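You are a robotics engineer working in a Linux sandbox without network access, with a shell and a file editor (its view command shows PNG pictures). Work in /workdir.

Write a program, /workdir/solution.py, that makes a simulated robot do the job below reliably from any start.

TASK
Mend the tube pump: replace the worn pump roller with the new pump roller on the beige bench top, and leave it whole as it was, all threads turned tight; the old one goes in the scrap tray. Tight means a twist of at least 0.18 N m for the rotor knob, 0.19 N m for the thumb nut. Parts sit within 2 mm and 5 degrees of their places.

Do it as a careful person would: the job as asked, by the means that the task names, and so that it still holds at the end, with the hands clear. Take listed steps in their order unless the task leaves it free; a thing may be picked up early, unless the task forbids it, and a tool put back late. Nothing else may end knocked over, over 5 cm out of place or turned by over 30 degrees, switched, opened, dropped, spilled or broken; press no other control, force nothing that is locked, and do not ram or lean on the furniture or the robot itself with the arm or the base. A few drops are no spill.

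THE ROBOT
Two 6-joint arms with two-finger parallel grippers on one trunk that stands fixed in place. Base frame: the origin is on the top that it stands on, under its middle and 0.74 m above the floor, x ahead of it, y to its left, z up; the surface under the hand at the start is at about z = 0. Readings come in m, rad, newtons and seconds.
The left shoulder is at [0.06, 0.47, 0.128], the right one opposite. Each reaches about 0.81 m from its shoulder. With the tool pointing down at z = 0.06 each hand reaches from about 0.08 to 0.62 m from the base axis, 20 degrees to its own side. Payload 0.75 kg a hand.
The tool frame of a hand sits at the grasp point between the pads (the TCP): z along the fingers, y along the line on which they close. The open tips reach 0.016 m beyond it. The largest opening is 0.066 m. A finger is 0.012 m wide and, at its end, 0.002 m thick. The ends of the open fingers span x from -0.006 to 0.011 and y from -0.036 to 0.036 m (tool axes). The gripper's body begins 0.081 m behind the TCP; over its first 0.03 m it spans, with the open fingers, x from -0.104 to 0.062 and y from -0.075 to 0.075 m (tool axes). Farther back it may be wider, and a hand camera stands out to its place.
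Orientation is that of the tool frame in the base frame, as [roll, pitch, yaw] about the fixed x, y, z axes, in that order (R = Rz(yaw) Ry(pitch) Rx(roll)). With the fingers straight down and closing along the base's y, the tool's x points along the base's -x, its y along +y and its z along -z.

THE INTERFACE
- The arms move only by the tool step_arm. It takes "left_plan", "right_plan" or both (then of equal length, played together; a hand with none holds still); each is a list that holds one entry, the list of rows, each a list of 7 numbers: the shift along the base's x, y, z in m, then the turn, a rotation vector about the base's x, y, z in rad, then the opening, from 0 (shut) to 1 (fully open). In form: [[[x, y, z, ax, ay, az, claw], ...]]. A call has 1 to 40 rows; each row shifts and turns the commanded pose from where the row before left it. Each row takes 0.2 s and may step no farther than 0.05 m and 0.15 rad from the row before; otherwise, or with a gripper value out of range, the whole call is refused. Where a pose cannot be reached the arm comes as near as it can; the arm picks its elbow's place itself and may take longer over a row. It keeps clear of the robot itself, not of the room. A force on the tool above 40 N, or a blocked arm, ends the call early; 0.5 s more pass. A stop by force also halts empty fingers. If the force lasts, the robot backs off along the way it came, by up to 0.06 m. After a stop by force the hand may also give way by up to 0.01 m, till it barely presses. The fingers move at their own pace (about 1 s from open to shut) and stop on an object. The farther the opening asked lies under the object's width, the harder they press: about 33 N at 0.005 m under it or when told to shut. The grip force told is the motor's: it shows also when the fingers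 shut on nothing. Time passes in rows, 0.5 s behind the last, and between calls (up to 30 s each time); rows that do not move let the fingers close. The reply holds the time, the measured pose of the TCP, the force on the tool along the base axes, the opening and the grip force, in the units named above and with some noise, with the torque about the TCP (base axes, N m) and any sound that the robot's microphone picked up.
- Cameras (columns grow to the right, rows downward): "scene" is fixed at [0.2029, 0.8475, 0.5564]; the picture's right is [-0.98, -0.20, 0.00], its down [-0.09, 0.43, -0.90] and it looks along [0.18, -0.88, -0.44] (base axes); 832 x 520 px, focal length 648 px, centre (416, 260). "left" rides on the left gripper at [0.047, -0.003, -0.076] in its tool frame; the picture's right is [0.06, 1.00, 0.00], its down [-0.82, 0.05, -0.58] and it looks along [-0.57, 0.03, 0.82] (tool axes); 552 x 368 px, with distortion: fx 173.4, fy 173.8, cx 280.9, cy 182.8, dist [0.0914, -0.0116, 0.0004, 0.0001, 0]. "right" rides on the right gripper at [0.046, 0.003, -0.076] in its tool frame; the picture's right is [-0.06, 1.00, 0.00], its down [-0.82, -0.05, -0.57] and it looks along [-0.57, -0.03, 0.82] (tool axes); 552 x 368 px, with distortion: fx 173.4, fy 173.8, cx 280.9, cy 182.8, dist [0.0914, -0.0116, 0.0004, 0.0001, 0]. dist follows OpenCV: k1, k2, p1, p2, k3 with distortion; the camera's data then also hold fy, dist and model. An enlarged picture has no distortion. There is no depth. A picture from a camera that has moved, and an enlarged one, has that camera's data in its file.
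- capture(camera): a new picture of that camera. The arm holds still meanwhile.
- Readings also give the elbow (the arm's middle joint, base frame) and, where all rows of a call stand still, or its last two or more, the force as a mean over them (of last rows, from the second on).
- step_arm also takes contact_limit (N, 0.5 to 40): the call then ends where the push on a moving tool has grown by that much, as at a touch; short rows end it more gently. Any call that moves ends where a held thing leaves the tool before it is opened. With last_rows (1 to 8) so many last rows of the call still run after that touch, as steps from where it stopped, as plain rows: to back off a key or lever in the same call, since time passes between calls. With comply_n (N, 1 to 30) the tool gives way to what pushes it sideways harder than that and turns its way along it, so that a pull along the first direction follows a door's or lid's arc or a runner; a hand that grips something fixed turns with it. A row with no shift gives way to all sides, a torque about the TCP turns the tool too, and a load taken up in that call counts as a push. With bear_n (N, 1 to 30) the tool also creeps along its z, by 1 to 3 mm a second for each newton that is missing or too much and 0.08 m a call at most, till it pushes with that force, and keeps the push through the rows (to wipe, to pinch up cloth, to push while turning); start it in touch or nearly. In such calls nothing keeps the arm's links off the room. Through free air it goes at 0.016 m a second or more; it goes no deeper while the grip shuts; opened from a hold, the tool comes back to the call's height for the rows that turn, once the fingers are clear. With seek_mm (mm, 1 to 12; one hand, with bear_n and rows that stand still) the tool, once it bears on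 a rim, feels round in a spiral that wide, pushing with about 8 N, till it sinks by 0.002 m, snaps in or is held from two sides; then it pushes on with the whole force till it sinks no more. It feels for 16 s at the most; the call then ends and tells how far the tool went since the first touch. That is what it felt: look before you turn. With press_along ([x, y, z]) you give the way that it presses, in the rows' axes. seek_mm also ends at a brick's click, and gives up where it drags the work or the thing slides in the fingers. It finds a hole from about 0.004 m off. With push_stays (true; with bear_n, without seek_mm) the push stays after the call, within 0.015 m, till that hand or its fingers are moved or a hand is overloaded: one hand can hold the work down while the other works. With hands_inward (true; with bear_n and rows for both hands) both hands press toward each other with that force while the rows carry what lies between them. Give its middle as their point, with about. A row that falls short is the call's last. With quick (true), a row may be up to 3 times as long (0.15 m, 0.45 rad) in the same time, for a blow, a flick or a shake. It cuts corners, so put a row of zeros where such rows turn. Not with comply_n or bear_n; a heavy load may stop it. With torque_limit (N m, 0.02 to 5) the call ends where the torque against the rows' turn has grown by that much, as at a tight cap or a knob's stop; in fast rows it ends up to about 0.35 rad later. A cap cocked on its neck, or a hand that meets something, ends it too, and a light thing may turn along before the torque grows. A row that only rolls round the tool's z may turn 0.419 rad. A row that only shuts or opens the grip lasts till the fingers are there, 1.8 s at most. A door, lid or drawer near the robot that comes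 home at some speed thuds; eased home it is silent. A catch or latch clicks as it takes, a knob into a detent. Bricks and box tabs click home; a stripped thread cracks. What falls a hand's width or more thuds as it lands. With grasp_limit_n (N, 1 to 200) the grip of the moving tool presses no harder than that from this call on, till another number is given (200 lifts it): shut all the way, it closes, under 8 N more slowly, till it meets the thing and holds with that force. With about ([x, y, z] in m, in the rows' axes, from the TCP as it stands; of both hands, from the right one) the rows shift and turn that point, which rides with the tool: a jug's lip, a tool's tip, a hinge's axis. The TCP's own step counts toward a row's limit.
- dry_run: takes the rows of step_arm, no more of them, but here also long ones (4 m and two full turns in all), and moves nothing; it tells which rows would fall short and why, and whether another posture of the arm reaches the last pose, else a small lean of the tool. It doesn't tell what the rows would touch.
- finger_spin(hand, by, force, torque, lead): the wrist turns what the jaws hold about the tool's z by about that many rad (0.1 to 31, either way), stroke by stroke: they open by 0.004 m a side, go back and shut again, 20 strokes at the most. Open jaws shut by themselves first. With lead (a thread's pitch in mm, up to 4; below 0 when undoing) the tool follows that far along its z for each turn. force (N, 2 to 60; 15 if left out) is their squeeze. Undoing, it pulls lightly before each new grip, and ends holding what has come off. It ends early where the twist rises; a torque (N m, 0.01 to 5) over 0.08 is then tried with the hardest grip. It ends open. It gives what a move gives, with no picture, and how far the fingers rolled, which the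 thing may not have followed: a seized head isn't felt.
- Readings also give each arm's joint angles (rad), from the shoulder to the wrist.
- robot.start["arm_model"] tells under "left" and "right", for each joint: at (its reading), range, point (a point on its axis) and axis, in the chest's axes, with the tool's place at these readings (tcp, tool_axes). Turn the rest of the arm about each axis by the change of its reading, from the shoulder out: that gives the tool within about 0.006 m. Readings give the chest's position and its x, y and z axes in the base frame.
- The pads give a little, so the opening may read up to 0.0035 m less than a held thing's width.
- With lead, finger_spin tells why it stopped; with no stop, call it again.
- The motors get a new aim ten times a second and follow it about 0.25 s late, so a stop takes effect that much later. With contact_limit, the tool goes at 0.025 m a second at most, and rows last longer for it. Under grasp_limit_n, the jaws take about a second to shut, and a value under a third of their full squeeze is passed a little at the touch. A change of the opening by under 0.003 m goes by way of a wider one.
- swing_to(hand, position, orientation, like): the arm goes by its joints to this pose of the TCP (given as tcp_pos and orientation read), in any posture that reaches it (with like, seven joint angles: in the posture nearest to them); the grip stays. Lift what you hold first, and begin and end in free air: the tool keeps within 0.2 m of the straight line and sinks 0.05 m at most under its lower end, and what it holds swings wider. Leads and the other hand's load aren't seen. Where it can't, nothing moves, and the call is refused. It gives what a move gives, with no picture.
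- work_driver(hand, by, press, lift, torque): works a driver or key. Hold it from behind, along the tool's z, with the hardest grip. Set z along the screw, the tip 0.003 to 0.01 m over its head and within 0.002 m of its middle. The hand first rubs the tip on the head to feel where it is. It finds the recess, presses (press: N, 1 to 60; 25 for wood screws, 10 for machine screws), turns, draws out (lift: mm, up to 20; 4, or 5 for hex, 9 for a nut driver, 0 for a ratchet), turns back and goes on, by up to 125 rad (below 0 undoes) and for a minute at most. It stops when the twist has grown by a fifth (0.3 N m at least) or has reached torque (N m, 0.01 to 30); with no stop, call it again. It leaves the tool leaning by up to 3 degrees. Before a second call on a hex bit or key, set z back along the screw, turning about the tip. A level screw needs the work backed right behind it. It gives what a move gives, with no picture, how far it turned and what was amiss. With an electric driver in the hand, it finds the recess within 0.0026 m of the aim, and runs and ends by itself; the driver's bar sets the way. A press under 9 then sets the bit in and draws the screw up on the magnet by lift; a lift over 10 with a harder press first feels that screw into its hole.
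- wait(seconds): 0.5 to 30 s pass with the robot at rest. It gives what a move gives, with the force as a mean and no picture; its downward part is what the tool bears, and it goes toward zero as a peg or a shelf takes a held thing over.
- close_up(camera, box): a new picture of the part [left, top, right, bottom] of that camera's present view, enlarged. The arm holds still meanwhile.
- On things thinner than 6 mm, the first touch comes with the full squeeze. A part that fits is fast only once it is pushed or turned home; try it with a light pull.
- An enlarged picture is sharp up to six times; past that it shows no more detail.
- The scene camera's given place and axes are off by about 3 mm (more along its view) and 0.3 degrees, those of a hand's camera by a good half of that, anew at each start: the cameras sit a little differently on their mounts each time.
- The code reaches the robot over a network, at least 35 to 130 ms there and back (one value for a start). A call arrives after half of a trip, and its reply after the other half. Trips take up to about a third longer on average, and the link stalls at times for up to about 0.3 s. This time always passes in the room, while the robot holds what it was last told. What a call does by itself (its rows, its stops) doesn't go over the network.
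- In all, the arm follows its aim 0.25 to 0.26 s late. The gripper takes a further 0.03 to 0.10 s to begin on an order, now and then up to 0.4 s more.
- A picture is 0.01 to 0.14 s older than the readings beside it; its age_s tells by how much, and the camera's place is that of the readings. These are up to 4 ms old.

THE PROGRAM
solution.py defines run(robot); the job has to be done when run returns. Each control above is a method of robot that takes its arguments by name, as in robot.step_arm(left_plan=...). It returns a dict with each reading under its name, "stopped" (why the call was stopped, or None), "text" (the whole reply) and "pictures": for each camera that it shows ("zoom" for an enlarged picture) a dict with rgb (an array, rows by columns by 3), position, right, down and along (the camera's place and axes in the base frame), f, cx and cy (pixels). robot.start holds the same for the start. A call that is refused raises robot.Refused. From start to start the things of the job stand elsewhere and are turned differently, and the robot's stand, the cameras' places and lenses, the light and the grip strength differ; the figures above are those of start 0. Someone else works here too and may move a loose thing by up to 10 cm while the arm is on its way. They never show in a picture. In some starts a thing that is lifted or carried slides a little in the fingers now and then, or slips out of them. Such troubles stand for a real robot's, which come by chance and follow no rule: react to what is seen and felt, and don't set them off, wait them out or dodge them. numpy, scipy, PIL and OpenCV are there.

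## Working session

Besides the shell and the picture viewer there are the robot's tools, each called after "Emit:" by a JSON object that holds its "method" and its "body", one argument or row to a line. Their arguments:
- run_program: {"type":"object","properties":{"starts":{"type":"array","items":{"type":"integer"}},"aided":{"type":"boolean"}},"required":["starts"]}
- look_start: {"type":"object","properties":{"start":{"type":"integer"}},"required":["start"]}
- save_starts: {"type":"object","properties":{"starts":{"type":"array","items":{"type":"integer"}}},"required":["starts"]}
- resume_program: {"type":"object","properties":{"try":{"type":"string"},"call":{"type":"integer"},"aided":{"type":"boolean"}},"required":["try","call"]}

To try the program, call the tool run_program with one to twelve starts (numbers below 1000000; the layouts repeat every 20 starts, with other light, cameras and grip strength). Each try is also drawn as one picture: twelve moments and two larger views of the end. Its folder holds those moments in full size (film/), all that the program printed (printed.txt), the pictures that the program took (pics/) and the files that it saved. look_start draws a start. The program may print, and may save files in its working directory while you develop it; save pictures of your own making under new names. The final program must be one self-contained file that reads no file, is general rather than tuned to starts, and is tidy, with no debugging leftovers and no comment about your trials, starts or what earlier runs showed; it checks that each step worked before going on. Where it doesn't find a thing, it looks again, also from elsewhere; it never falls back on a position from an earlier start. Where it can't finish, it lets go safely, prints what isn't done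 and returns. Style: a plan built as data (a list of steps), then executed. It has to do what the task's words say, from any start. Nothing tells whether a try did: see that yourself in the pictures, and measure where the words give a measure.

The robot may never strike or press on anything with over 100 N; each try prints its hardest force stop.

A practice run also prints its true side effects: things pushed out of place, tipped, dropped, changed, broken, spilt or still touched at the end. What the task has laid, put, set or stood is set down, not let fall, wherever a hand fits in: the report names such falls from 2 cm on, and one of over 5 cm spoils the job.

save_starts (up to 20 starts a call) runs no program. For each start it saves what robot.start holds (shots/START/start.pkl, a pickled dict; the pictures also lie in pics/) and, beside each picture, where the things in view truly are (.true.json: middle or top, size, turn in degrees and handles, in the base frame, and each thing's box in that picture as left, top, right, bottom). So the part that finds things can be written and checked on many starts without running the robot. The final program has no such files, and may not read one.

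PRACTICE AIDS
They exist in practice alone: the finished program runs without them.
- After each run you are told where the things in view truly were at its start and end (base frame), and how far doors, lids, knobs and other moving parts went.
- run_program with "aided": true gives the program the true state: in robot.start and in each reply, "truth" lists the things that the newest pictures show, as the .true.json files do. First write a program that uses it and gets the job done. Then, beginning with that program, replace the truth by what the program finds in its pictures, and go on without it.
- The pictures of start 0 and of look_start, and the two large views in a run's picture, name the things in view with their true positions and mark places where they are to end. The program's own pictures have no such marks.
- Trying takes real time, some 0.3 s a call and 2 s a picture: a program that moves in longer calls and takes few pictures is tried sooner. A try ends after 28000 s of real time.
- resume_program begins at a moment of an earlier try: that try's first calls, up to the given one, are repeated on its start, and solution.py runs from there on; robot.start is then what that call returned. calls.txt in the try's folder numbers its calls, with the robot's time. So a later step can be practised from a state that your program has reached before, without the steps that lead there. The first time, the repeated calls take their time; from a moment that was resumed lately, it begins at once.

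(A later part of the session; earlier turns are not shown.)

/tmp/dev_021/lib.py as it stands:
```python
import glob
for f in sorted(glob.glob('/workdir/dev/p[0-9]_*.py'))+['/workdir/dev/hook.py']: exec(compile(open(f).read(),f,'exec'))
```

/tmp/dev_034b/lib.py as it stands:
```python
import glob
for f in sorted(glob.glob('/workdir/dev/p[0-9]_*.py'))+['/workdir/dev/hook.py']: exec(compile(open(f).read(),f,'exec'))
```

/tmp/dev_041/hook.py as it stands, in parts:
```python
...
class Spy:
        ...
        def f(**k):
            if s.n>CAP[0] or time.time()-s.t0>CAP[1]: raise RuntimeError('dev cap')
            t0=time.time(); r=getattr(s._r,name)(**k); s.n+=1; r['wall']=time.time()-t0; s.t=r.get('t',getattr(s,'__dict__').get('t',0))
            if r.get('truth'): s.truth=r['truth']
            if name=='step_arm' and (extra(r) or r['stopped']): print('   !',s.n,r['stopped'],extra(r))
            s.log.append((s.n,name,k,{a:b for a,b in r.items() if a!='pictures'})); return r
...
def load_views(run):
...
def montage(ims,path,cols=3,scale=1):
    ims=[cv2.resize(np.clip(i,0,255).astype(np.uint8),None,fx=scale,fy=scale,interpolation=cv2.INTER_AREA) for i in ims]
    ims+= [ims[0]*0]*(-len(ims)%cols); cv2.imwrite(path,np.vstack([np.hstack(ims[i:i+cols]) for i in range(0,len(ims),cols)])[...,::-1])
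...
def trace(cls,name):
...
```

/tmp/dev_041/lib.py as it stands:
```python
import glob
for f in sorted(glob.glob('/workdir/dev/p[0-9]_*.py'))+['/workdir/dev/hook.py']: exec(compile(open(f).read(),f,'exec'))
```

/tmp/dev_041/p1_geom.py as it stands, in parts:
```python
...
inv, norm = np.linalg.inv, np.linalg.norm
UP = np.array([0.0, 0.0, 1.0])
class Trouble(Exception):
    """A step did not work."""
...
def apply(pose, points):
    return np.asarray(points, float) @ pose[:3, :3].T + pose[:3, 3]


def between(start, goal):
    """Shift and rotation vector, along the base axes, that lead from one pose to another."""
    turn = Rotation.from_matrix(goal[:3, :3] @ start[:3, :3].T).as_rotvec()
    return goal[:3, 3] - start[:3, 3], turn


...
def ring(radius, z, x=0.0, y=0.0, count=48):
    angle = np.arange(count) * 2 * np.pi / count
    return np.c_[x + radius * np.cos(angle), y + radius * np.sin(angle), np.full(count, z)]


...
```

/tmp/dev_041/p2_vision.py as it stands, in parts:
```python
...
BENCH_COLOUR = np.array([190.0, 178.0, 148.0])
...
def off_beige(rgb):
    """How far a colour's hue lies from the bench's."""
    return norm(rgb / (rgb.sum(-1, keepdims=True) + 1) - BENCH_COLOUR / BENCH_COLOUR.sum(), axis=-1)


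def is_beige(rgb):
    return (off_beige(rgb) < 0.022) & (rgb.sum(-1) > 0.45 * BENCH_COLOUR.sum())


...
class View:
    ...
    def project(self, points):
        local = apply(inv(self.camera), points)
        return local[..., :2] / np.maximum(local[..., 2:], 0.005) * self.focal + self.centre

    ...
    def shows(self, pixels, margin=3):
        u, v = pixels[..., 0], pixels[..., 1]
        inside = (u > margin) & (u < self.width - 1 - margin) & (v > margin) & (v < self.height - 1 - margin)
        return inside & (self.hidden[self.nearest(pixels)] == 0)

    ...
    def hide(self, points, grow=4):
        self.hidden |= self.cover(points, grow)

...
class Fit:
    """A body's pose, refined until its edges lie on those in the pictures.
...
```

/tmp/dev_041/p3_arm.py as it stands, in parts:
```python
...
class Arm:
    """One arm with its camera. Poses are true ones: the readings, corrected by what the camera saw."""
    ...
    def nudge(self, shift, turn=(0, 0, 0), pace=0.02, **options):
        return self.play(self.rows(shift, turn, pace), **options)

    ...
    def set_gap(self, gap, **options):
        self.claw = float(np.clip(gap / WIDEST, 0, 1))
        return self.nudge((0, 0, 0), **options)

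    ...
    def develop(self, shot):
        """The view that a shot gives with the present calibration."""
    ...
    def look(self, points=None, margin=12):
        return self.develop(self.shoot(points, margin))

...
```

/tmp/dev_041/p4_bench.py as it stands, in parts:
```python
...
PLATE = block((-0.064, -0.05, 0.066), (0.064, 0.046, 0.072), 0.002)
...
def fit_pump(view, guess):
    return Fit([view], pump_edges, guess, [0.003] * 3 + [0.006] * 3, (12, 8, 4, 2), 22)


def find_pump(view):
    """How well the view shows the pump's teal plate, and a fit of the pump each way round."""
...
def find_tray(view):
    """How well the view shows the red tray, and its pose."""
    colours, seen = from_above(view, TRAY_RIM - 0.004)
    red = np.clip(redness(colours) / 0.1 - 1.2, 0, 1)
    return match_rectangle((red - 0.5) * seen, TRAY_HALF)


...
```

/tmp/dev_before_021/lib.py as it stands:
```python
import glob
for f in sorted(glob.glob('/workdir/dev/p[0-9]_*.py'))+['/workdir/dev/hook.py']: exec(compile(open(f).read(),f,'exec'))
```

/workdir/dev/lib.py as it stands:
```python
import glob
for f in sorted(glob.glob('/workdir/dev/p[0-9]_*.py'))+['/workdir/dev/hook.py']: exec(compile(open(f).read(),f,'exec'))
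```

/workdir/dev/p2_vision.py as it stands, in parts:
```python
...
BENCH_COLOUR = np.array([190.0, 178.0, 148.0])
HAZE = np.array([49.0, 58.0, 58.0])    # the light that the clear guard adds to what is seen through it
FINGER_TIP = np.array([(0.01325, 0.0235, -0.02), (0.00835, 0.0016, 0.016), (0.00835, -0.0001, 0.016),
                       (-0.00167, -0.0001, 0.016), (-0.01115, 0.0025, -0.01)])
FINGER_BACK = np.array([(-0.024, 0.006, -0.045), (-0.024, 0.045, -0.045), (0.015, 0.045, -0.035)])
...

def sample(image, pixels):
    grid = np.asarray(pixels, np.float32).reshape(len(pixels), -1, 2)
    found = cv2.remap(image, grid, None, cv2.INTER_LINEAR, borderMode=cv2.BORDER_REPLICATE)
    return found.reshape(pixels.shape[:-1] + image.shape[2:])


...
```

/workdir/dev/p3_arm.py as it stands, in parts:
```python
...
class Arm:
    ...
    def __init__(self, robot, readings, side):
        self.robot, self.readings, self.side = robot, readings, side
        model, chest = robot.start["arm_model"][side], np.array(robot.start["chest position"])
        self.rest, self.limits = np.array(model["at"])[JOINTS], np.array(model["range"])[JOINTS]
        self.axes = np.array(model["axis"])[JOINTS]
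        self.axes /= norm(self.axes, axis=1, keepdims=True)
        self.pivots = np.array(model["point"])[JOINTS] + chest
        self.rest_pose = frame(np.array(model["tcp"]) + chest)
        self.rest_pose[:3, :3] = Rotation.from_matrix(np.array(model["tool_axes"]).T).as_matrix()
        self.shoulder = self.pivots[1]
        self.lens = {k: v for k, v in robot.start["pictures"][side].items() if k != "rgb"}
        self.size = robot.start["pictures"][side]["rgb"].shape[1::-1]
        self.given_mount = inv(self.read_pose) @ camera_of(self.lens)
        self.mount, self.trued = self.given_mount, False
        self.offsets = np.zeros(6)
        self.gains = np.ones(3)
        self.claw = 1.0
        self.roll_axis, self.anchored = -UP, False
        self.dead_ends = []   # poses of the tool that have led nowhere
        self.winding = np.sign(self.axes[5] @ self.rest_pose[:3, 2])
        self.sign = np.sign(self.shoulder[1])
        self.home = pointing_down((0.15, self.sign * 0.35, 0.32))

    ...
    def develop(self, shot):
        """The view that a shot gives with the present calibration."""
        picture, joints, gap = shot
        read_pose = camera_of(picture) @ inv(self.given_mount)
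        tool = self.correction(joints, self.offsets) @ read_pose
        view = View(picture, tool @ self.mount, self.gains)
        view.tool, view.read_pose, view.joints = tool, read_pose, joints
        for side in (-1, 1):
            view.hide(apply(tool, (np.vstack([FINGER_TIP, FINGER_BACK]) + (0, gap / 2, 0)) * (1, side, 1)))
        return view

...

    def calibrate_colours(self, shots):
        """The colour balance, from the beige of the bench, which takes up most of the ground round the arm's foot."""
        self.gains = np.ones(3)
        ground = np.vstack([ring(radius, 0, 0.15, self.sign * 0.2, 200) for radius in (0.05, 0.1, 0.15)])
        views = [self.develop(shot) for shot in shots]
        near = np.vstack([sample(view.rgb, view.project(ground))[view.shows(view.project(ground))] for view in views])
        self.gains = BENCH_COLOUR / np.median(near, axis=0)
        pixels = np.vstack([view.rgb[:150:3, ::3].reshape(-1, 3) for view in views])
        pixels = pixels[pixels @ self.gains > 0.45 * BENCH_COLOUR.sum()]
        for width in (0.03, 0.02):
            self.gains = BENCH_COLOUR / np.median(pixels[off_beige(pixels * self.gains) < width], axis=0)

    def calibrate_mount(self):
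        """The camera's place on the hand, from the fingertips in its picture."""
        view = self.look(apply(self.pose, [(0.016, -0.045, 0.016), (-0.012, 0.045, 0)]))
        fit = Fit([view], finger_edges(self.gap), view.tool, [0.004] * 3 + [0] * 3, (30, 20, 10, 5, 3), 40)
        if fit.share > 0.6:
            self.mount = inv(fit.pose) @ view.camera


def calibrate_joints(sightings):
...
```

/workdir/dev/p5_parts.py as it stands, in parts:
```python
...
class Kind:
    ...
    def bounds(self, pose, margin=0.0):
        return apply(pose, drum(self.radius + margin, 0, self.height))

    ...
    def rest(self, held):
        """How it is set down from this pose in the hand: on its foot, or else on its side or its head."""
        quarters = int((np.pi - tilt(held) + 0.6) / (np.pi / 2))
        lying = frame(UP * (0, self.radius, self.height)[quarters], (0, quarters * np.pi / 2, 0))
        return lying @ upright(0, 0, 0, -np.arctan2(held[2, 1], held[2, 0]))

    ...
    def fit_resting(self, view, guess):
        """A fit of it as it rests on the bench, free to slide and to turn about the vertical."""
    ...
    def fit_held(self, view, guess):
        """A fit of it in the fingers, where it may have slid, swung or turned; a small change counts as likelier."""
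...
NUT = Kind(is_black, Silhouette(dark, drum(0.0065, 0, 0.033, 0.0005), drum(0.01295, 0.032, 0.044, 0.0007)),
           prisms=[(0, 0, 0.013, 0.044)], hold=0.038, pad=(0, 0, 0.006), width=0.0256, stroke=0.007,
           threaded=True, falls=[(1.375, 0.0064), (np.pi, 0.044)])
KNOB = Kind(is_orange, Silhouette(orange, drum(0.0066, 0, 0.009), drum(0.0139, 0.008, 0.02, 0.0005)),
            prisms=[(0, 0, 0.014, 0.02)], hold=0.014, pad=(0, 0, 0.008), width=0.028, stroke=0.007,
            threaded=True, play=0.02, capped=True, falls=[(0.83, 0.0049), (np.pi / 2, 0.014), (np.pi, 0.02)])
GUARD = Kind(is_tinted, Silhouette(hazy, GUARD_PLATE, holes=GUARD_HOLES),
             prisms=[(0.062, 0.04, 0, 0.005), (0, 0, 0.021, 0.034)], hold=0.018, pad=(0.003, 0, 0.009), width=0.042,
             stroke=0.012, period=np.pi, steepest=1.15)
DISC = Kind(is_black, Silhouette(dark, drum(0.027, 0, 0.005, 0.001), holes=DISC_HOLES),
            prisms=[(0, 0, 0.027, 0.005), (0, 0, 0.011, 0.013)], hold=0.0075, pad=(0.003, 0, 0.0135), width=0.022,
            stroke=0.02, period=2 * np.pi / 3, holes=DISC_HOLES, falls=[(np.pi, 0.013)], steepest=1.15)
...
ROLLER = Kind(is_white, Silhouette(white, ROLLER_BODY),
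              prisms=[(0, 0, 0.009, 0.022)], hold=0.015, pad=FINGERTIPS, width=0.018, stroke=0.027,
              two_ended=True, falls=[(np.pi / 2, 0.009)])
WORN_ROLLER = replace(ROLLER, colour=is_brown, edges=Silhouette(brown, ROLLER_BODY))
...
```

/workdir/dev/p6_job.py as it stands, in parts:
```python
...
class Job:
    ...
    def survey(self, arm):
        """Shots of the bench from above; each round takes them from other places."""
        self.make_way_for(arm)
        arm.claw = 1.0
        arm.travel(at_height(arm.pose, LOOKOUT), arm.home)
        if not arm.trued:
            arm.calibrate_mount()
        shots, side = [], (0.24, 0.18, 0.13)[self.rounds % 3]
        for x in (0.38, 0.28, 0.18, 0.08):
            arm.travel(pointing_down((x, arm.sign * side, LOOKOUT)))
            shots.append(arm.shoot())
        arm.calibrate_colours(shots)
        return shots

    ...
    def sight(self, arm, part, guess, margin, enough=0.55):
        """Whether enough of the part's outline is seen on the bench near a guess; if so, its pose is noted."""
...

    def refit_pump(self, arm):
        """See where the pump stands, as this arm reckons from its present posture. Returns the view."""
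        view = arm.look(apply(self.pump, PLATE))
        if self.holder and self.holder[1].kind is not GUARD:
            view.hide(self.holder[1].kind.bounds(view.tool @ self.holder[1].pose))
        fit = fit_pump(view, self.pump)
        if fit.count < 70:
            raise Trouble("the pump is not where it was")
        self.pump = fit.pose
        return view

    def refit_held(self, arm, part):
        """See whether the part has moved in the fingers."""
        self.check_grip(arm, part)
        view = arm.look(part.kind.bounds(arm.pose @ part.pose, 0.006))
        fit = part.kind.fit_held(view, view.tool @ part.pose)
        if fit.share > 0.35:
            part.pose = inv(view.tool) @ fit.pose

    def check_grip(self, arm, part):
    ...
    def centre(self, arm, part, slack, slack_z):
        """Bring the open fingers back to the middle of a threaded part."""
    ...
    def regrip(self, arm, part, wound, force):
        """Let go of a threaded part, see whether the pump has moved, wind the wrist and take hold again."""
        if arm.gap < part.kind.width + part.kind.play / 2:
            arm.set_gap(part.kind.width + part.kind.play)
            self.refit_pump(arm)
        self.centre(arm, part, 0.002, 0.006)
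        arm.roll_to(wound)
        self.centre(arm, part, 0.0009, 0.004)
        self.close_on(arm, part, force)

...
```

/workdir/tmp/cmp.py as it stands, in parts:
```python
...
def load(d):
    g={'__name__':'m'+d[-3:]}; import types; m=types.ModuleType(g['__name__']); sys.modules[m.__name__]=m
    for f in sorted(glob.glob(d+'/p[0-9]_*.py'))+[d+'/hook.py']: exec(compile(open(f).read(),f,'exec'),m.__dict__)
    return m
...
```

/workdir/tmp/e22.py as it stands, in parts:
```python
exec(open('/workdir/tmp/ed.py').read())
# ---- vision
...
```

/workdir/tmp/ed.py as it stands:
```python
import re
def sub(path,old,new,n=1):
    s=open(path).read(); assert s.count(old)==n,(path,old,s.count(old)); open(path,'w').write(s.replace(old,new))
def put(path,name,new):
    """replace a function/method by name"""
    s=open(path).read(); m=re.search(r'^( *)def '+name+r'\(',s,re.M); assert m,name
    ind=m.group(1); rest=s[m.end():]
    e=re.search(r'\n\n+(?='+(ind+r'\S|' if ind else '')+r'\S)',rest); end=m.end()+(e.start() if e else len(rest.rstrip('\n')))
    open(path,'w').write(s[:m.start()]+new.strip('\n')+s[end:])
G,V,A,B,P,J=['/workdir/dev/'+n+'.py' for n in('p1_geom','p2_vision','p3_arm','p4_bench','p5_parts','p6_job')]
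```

View /workdir/tmp/a.png

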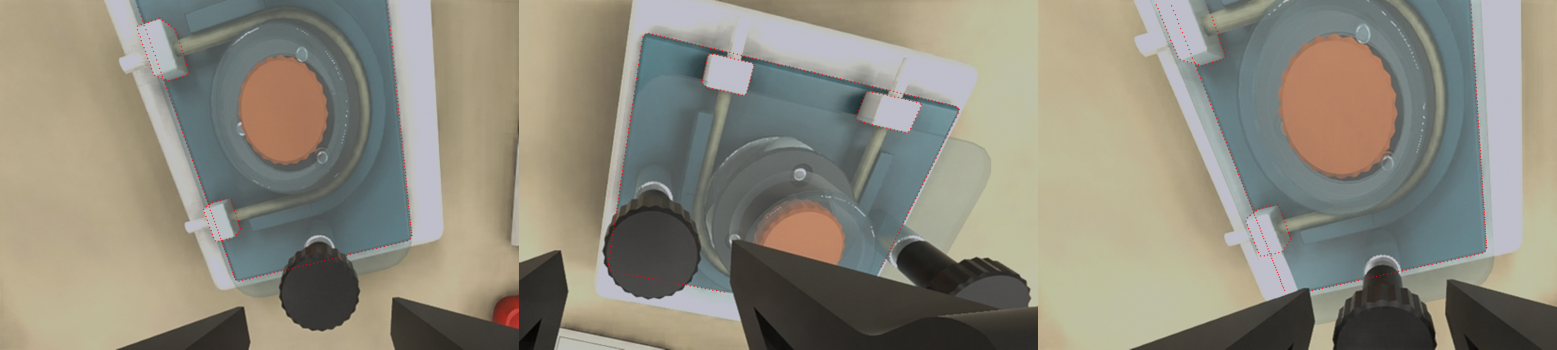

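```bash
cd /workdir; python3 - <<'E'
exec(open('/workdir/tmp/ed.py').read())
put(J,'refit_pump','''
    def refit_pump(self, arm):
        """See where the pump stands, as this arm reckons from its present posture. Returns the view.

        A picture lags behind the readings, so a large change is looked at again when the arm has come to rest.
        """
        for _ in range(2):
            view = arm.look(apply(self.pump, PLATE))
            if self.holder and self.holder[1].kind is not GUARD:
                view.hide(self.holder[1].kind.bounds(view.tool @ self.holder[1].pose))
            fit = fit_pump(view, self.pump)
            if fit.count < 70:
                raise Trouble("the pump is not where it was")
            change, self.pump = norm(between(self.pump, fit.pose)[0]), fit.pose
            if change < 0.002:
                break
            arm.nudge((0, 0, 0))
        return view
''')
sub(J,'''            arm.set_gap(part.kind.width + part.kind.play)
            self.refit_pump(arm)
        self.centre(''','''            arm.set_gap(part.kind.width + part.kind.play)
        self.refit_pump(arm)
        self.centre(''')
E
cat > tmp/z5.py <<'E'
exec(open('/workdir/dev/lib.py').read())
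import sys,collections
def restored(rgb, clipped):
    red, green, blue = np.moveaxis(rgb, -1, 0)
    green = np.where(clipped[..., 1], np.maximum(green, 1.2 * blue), green)
    red = np.where(clipped[..., 0], np.maximum(red, 0.89 * green ** 2 / (blue + 1)), red)
    return np.dstack([red, green, blue]).astype(np.float32)
def kind_of(line):
    for k,v in (('nut',NUT),('knob',KNOB),('guard',GUARD),('disc',DISC),('worn',WORN_ROLLER),('new roller',ROLLER)):
        if k in line: return k,v
def cases(run):
    vs=load_views(run); L=open(run+'/trace.txt').read().split('\n'); cur=''; seen=set()
    for j,l in enumerate(L):
        if l.startswith('====='): cur=l
        m=re.match(r'\s+v(\d+) (fit_pump|fit_resting|fit_held|is_home) ',l)
        if m and (m[1],m[2]) not in seen:
            seen.add((m[1],m[2])); v=vs[int(m[1])]; F=[f for f in v.fits if f[0]==m[2]]
            k=kind_of(cur) if m[2]!='fit_pump' else ('pump',None)
            if k is None: k=kind_of(next(x for x in L[j:] if 'sight(' in x))
            yield int(m[1]),v,m[2],k,F[0][1]
def do(v,who,k,g):
    if who=='fit_pump': return fit_pump(v,g)
    if who=='fit_resting': return k.fit_resting(v,g)
    if who=='fit_held': return k.fit_held(v,g)
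    return Fit([v], k.edges, g, [0.002, 0.002, 0.004, 0.01, 0.01, 0], (8, 5, 3, 2))
if __name__=='__main__':
    R=collections.defaultdict(list)
    for run in sys.argv[1:]:
        for i,v,who,(name,k),g in cases('runs/041_start'+run):
            if who=='fit_pump' and i%4: continue
            base=v.rgb.copy(); f0=do(v,who,k,g); row=[f0.count if k is None else f0.share]; err=[]
            for level in (1.55,1.8,2.1):
                raw=np.clip(base*level,0,255); gain=148/min(148*level,255)
                v.rgb=restored(np.float32(raw*gain),raw>=250); f=do(v,who,k,g); row.append(f.count if k is None else f.share); err.append(norm(apply(f.pose,UP*.01)-apply(f0.pose,UP*.01))*1000)
            v.rgb=base; R[who,name].append(row+err)
    for key,r in sorted(R.items()):
        r=np.array(r); print(key,len(r),'med',np.median(r[:,:4],0).round(2),'min',r[:,:4].min(0).round(2),'err med',np.median(r[:,4:],0).round(1),'max',r[:,4:].max(0).round(1))
E
time python3 tmp/z5.py 452 443 467 431
```

```text
('fit_held', 'disc') 20 med [0.82 0.82 0.82 0.82] min [0.62 0.64 0.64 0.65] err med [0.  0.  0.1] max [0.1 1.3 1.3]
('fit_held', 'guard') 22 med [0.84 0.78 0.38 0.27] min [0.74 0.38 0.09 0.01] err med [0.3 1.1 1.9] max [ 3.1 22.5 15.3]
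('fit_held', 'knob') 20 med [0.67 0.66 0.66 0.68] min [0.62 0.62 0.58 0.62] err med [0.1 0.1 0.4] max [0.2 0.3 0.9]
('fit_held', 'new roller') 18 med [0.79 0.61 0.39 0.24] min [0.54 0.08 0.18 0.04] err med [0.2 0.6 1.5] max [ 2.7 14.5 15.8]
('fit_held', 'nut') 40 med [0.88 0.87 0.86 0.86] min [0.66 0.66 0.66 0.51] err med [0.  0.  0.2] max [0.2 0.3 0.5]
('fit_held', 'worn') 8 med [0.97 0.97 0.96 0.96] min [0.93 0.93 0.94 0.85] err med [0.1 0.1 0.2] max [0.6 0.5 0.6]
('fit_pump', 'pump') 94 med [186.  189.  188.5 186.5] min [113. 110. 105. 113.] err med [0.1 0.2 0.4] max [5.1 9.9 4.2]
('fit_resting', 'disc') 12 med [1. 1. 1. 1.] min [0.99 0.99 0.99 0.98] err med [0. 0. 0.] max [0.  0.  0.1]
('fit_resting', 'guard') 12 med [0.53 0.38 0.   0.  ] min [0. 0. 0. 0.] err med [0.7 6.4 8.9] max [14.1 15.1 11.7]
('fit_resting', 'knob') 12 med [0.83 0.82 0.82 0.8 ] min [0.69 0.72 0.63 0.63] err med [0.9 1.1 1.1] max [1.7 1.4 1.7]
('fit_resting', 'new roller') 12 med [1.   0.98 0.79 0.38] min [0.9  0.94 0.72 0.  ] err med [0.3 0.6 0.5] max [1.1 1.6 1.9]
('fit_resting', 'nut') 24 med [0.91 0.9  0.9  0.86] min [0.7  0.7  0.66 0.63] err med [0.  0.  0.1] max [0.  0.1 0.6]
('fit_resting', 'worn') 4 med [1.   1.   0.99 0.62] min [0.84 0.75 0.61 0.6 ] err med [0.2 0.7 2.2] max [1.1 2.1 2.8]
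('is_home', 'disc') 4 med [0.58 0.58 0.58 0.6 ] min [0.52 0.52 0.52 0.58] err med [0.  0.  0.1] max [0.1 0.1 0.7]
('is_home', 'guard') 4 med [0.75 0.69 0.39 0.23] min [0.75 0.66 0.32 0.21] err med [0.1 0.8 1.9] max [0.2 2.  2. ]
('is_home', 'knob') 8 med [0.98 0.97 0.95 0.95] min [0.95 0.88 0.91 0.86] err med [0.4 1.1 1.6] max [0.8 2.5 2.4]
('is_home', 'new roller') 4 med [0.85 0.6  0.26 0.25] min [0.68 0.48 0.17 0.14] err med [0.3 1.1 2.1] max [0.5 2.4 2.9]
('is_home', 'nut') 16 med [0.96 0.95 0.95 0.96] min [0.81 0.84 0.83 0.87] err med [0.  0.  0.3] max [0.1 0.4 1.1]
real	0m46.799s
user	0m46.255s
sys	0m0.605s
```

```bash
cd /workdir; python3 - <<'E'
exec(open('/workdir/tmp/ed.py').read())
sub(V,'''HAZE = np.array([49.0, 58.0, 58.0])    # the light that the clear guard adds to what is seen through it
''','''HAZE = np.array([49.0, 58.0, 58.0])    # the light that the clear guard adds to what is seen through it
CLIPPED = 250                          # the level from which a colour channel is overexposed
''')
sub(V,'''def sample(image, pixels):''','''def restored(rgb, clipped):
    """Colours with their overexposed green and red made up from the blue, in such a way that the bench is beige."""
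    red, green, blue = np.moveaxis(rgb, -1, 0)
    green = np.maximum(green, clipped[..., 1] * 1.2 * blue)
    red = np.maximum(red, clipped[..., 0] * 0.89 * green ** 2 / (blue + 1))
    return np.float32(np.dstack([red, green, blue]))


def sample(image, pixels):''')
sub(A,'''        self.gains = np.ones(3)
        self.claw = 1.0''','''        self.gains, self.dazzled = np.ones(3), False   # a dazzled camera overexposes the bench
        self.claw = 1.0''')
sub(A,'''        view.tool, view.read_pose, view.joints = tool, read_pose, joints
''','''        view.tool, view.read_pose, view.joints = tool, read_pose, joints
        if self.dazzled:
            view.rgb = restored(view.rgb, picture["rgb"] > CLIPPED)
''')
put(A,'calibrate_colours','''
    def calibrate_colours(self, shots):
        """The colour balance, from the beige of the bench, which takes up most of the ground round the arm's foot.

        A dazzled camera shows that beige only in the shade.
        """
        self.gains, self.dazzled = np.ones(3), False
        ground = np.vstack([ring(radius, 0, 0.15, self.sign * 0.2, 200) for radius in (0.05, 0.1, 0.15)])
        views = [self.develop(shot) for shot in shots]
        near = np.vstack([sample(view.rgb, view.project(ground))[view.shows(view.project(ground))] for view in views])
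        bench, pixels = np.median(near, axis=0), np.vstack([view.rgb[:150:3, ::3].reshape(-1, 3) for view in views])
        self.gains, self.dazzled = BENCH_COLOUR / bench, bool(bench[1] > CLIPPED)
        pixels = pixels[pixels @ self.gains > 0.45 * BENCH_COLOUR.sum()]
        if self.dazzled:
            shade = np.median(pixels[(pixels.max(1) < CLIPPED) & (pixels[:, 1] > 1.05 * pixels[:, 2])], axis=0)
            self.gains = BENCH_COLOUR / shade * shade[2] / bench[2]
        else:
            for width in (0.03, 0.02):
                self.gains = BENCH_COLOUR / np.median(pixels[off_beige(pixels * self.gains) < width], axis=0)
''')
E
cat > tmp/z6.py <<'E'
exec(open('/workdir/dev/lib.py').read())
class R: pass
ims=[]
for run,side,sv,cl in (('409','left',(6,7,8,9),(10,11)),('437','right',(1,2,3,4),(12,13))):
    vs=load_views('runs/041_start'+run); r=R(); r.start=pickle.load(open(f'shots/{run}/start.pkl','rb')); arm=Arm(r,dict(r.start),side); arm.mount=vs[sv[0]].mount
    arm.calibrate_colours([vs[i].shot for i in sv]); print(run,arm.gains,arm.dazzled)
    for i in sv+cl:
        v=arm.develop(vs[i].shot); m,f=find_pump(v); print(i,round(m,2),[x.count for x in f],round(find_tray(v)[0],2),'beige',is_beige(v.rgb[:150]).mean().round(2))
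        if i in (sv[2],)+cl: ims.append(v.rgb)
v=arm.develop(vs[42].shot); print(is_beige(v.rgb[:150]).mean())
montage(ims,'tmp/a.png',3,.9)
E
python3 tmp/z6.py
```

```text
409 [0.6319 0.6356 0.582 ] True
6 0.22 [1, 1] 0.85 beige 0.83
7 0.22 [0, 0] 0.25 beige 0.89
8 0.22 [0, 0] 0.26 beige 0.86
9 0.22 [1, 0] 0.26 beige 0.76
10 0.19 [1, 2] 0.23 beige 0.69
11 0.19 [4, 4] 0.32 beige 0.69
437 [0.7152 0.7068 0.6634] True
1 0.26 [55, 63] 0.97 beige 0.78
2 0.3 [41, 56] 0.96 beige 0.86
3 0.28 [12, 12] 0.91 beige 0.85
4 0.36 [11, 11] 0.85 beige 0.69
12 0.37 [146, 197] 0.22 beige 0.72
13 0.43 [137, 180] 0.22 beige 0.71
0.9865096618357488
```

View /workdir/tmp/a.png

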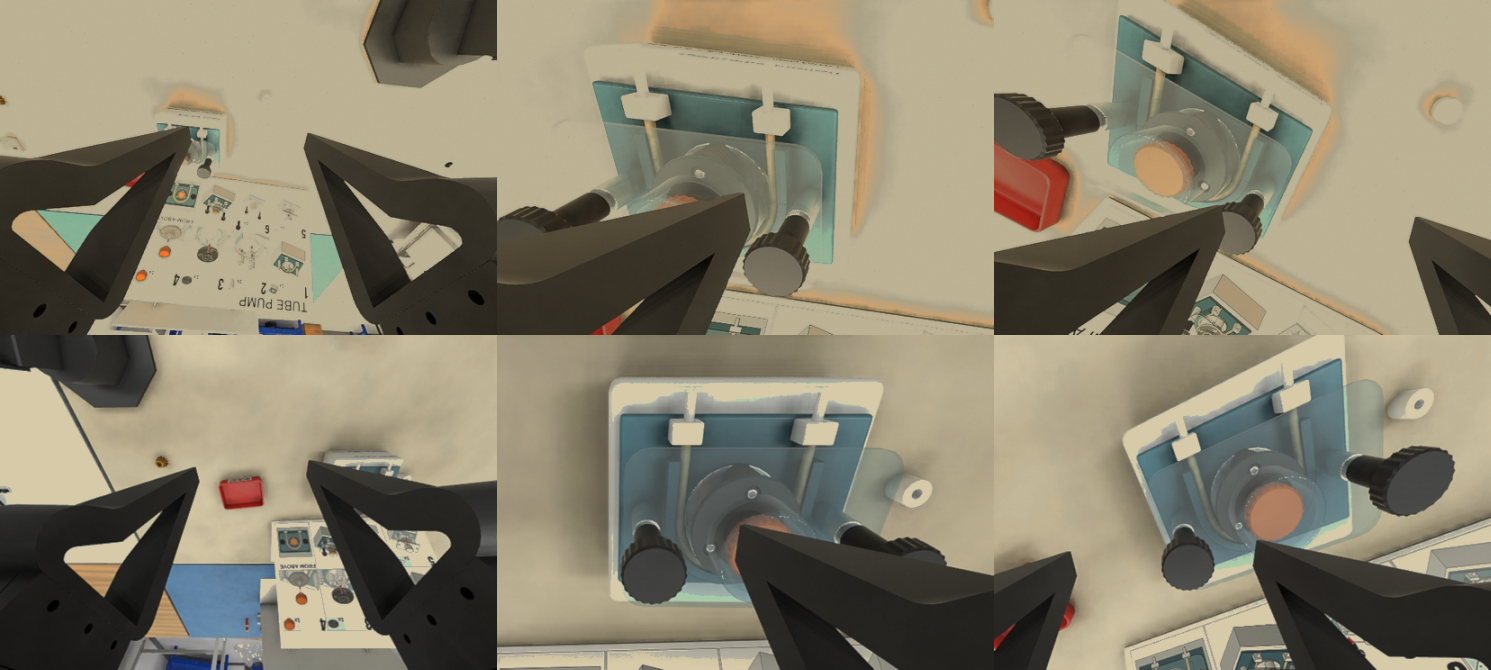

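```bash
cd /workdir; wc -l dev/p*.py; diff -r /tmp/dev_041 dev | head -200
```

```text
  113 dev/p1_geom.py
  343 dev/p2_vision.py
  354 dev/p3_arm.py
   89 dev/p4_bench.py
  214 dev/p5_parts.py
  775 dev/p6_job.py
 1888 total
diff -r /tmp/dev_041/p2_vision.py dev/p2_vision.py
5a6
> CLIPPED = 250                          # the level from which a colour channel is overexposed
53a55,62
> 
> 
> def restored(rgb, clipped):
>     """Colours with their overexposed green and red made up from the blue, in such a way that the bench is beige."""
>     red, green, blue = np.moveaxis(rgb, -1, 0)
>     green = np.maximum(green, clipped[..., 1] * 1.2 * blue)
>     red = np.maximum(red, clipped[..., 0] * 0.89 * green ** 2 / (blue + 1))
>     return np.float32(np.dstack([red, green, blue]))
diff -r /tmp/dev_041/p3_arm.py dev/p3_arm.py
53c53
<         self.gains = np.ones(3)
---
>         self.gains, self.dazzled = np.ones(3), False   # a dazzled camera overexposes the bench
297a298,299
>         if self.dazzled:
>             view.rgb = restored(view.rgb, picture["rgb"] > CLIPPED)
306,307c308,312
<         """The colour balance, from the beige of the bench, which takes up most of the ground round the arm's foot."""
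<         self.gains = np.ones(3)
---
>         """The colour balance, from the beige of the bench, which takes up most of the ground round the arm's foot.
> 
>         A dazzled camera shows that beige only in the shade.
>         """
>         self.gains, self.dazzled = np.ones(3), False
311,312c316,317
<         self.gains = BENCH_COLOUR / np.median(near, axis=0)
<         pixels = np.vstack([view.rgb[:150:3, ::3].reshape(-1, 3) for view in views])
---
>         bench, pixels = np.median(near, axis=0), np.vstack([view.rgb[:150:3, ::3].reshape(-1, 3) for view in views])
>         self.gains, self.dazzled = BENCH_COLOUR / bench, bool(bench[1] > CLIPPED)
314,315c319,324
<         for width in (0.03, 0.02):
<             self.gains = BENCH_COLOUR / np.median(pixels[off_beige(pixels * self.gains) < width], axis=0)
---
>         if self.dazzled:
>             shade = np.median(pixels[(pixels.max(1) < CLIPPED) & (pixels[:, 1] > 1.05 * pixels[:, 2])], axis=0)
>             self.gains = BENCH_COLOUR / shade * shade[2] / bench[2]
>         else:
>             for width in (0.03, 0.02):
>                 self.gains = BENCH_COLOUR / np.median(pixels[off_beige(pixels * self.gains) < width], axis=0)
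diff -r /tmp/dev_041/p6_job.py dev/p6_job.py
203,210c203,217
<         """See where the pump stands, as this arm reckons from its present posture. Returns the view."""
<         view = arm.look(apply(self.pump, PLATE))
<         if self.holder and self.holder[1].kind is not GUARD:
<             view.hide(self.holder[1].kind.bounds(view.tool @ self.holder[1].pose))
<         fit = fit_pump(view, self.pump)
<         if fit.count < 70:
<             raise Trouble("the pump is not where it was")
<         self.pump = fit.pose
---
>         """See where the pump stands, as this arm reckons from its present posture. Returns the view.
> 
>         A picture lags behind the readings, so a large change is looked at again when the arm has come to rest.
>         """
>         for _ in range(2):
>             view = arm.look(apply(self.pump, PLATE))
>             if self.holder and self.holder[1].kind is not GUARD:
>                 view.hide(self.holder[1].kind.bounds(view.tool @ self.holder[1].pose))
>             fit = fit_pump(view, self.pump)
>             if fit.count < 70:
>                 raise Trouble("the pump is not where it was")
>             change, self.pump = norm(between(self.pump, fit.pose)[0]), fit.pose
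>             if change < 0.002:
>                 break
>             arm.nudge((0, 0, 0))
452c459
<             self.refit_pump(arm)
---
>         self.refit_pump(arm)
```

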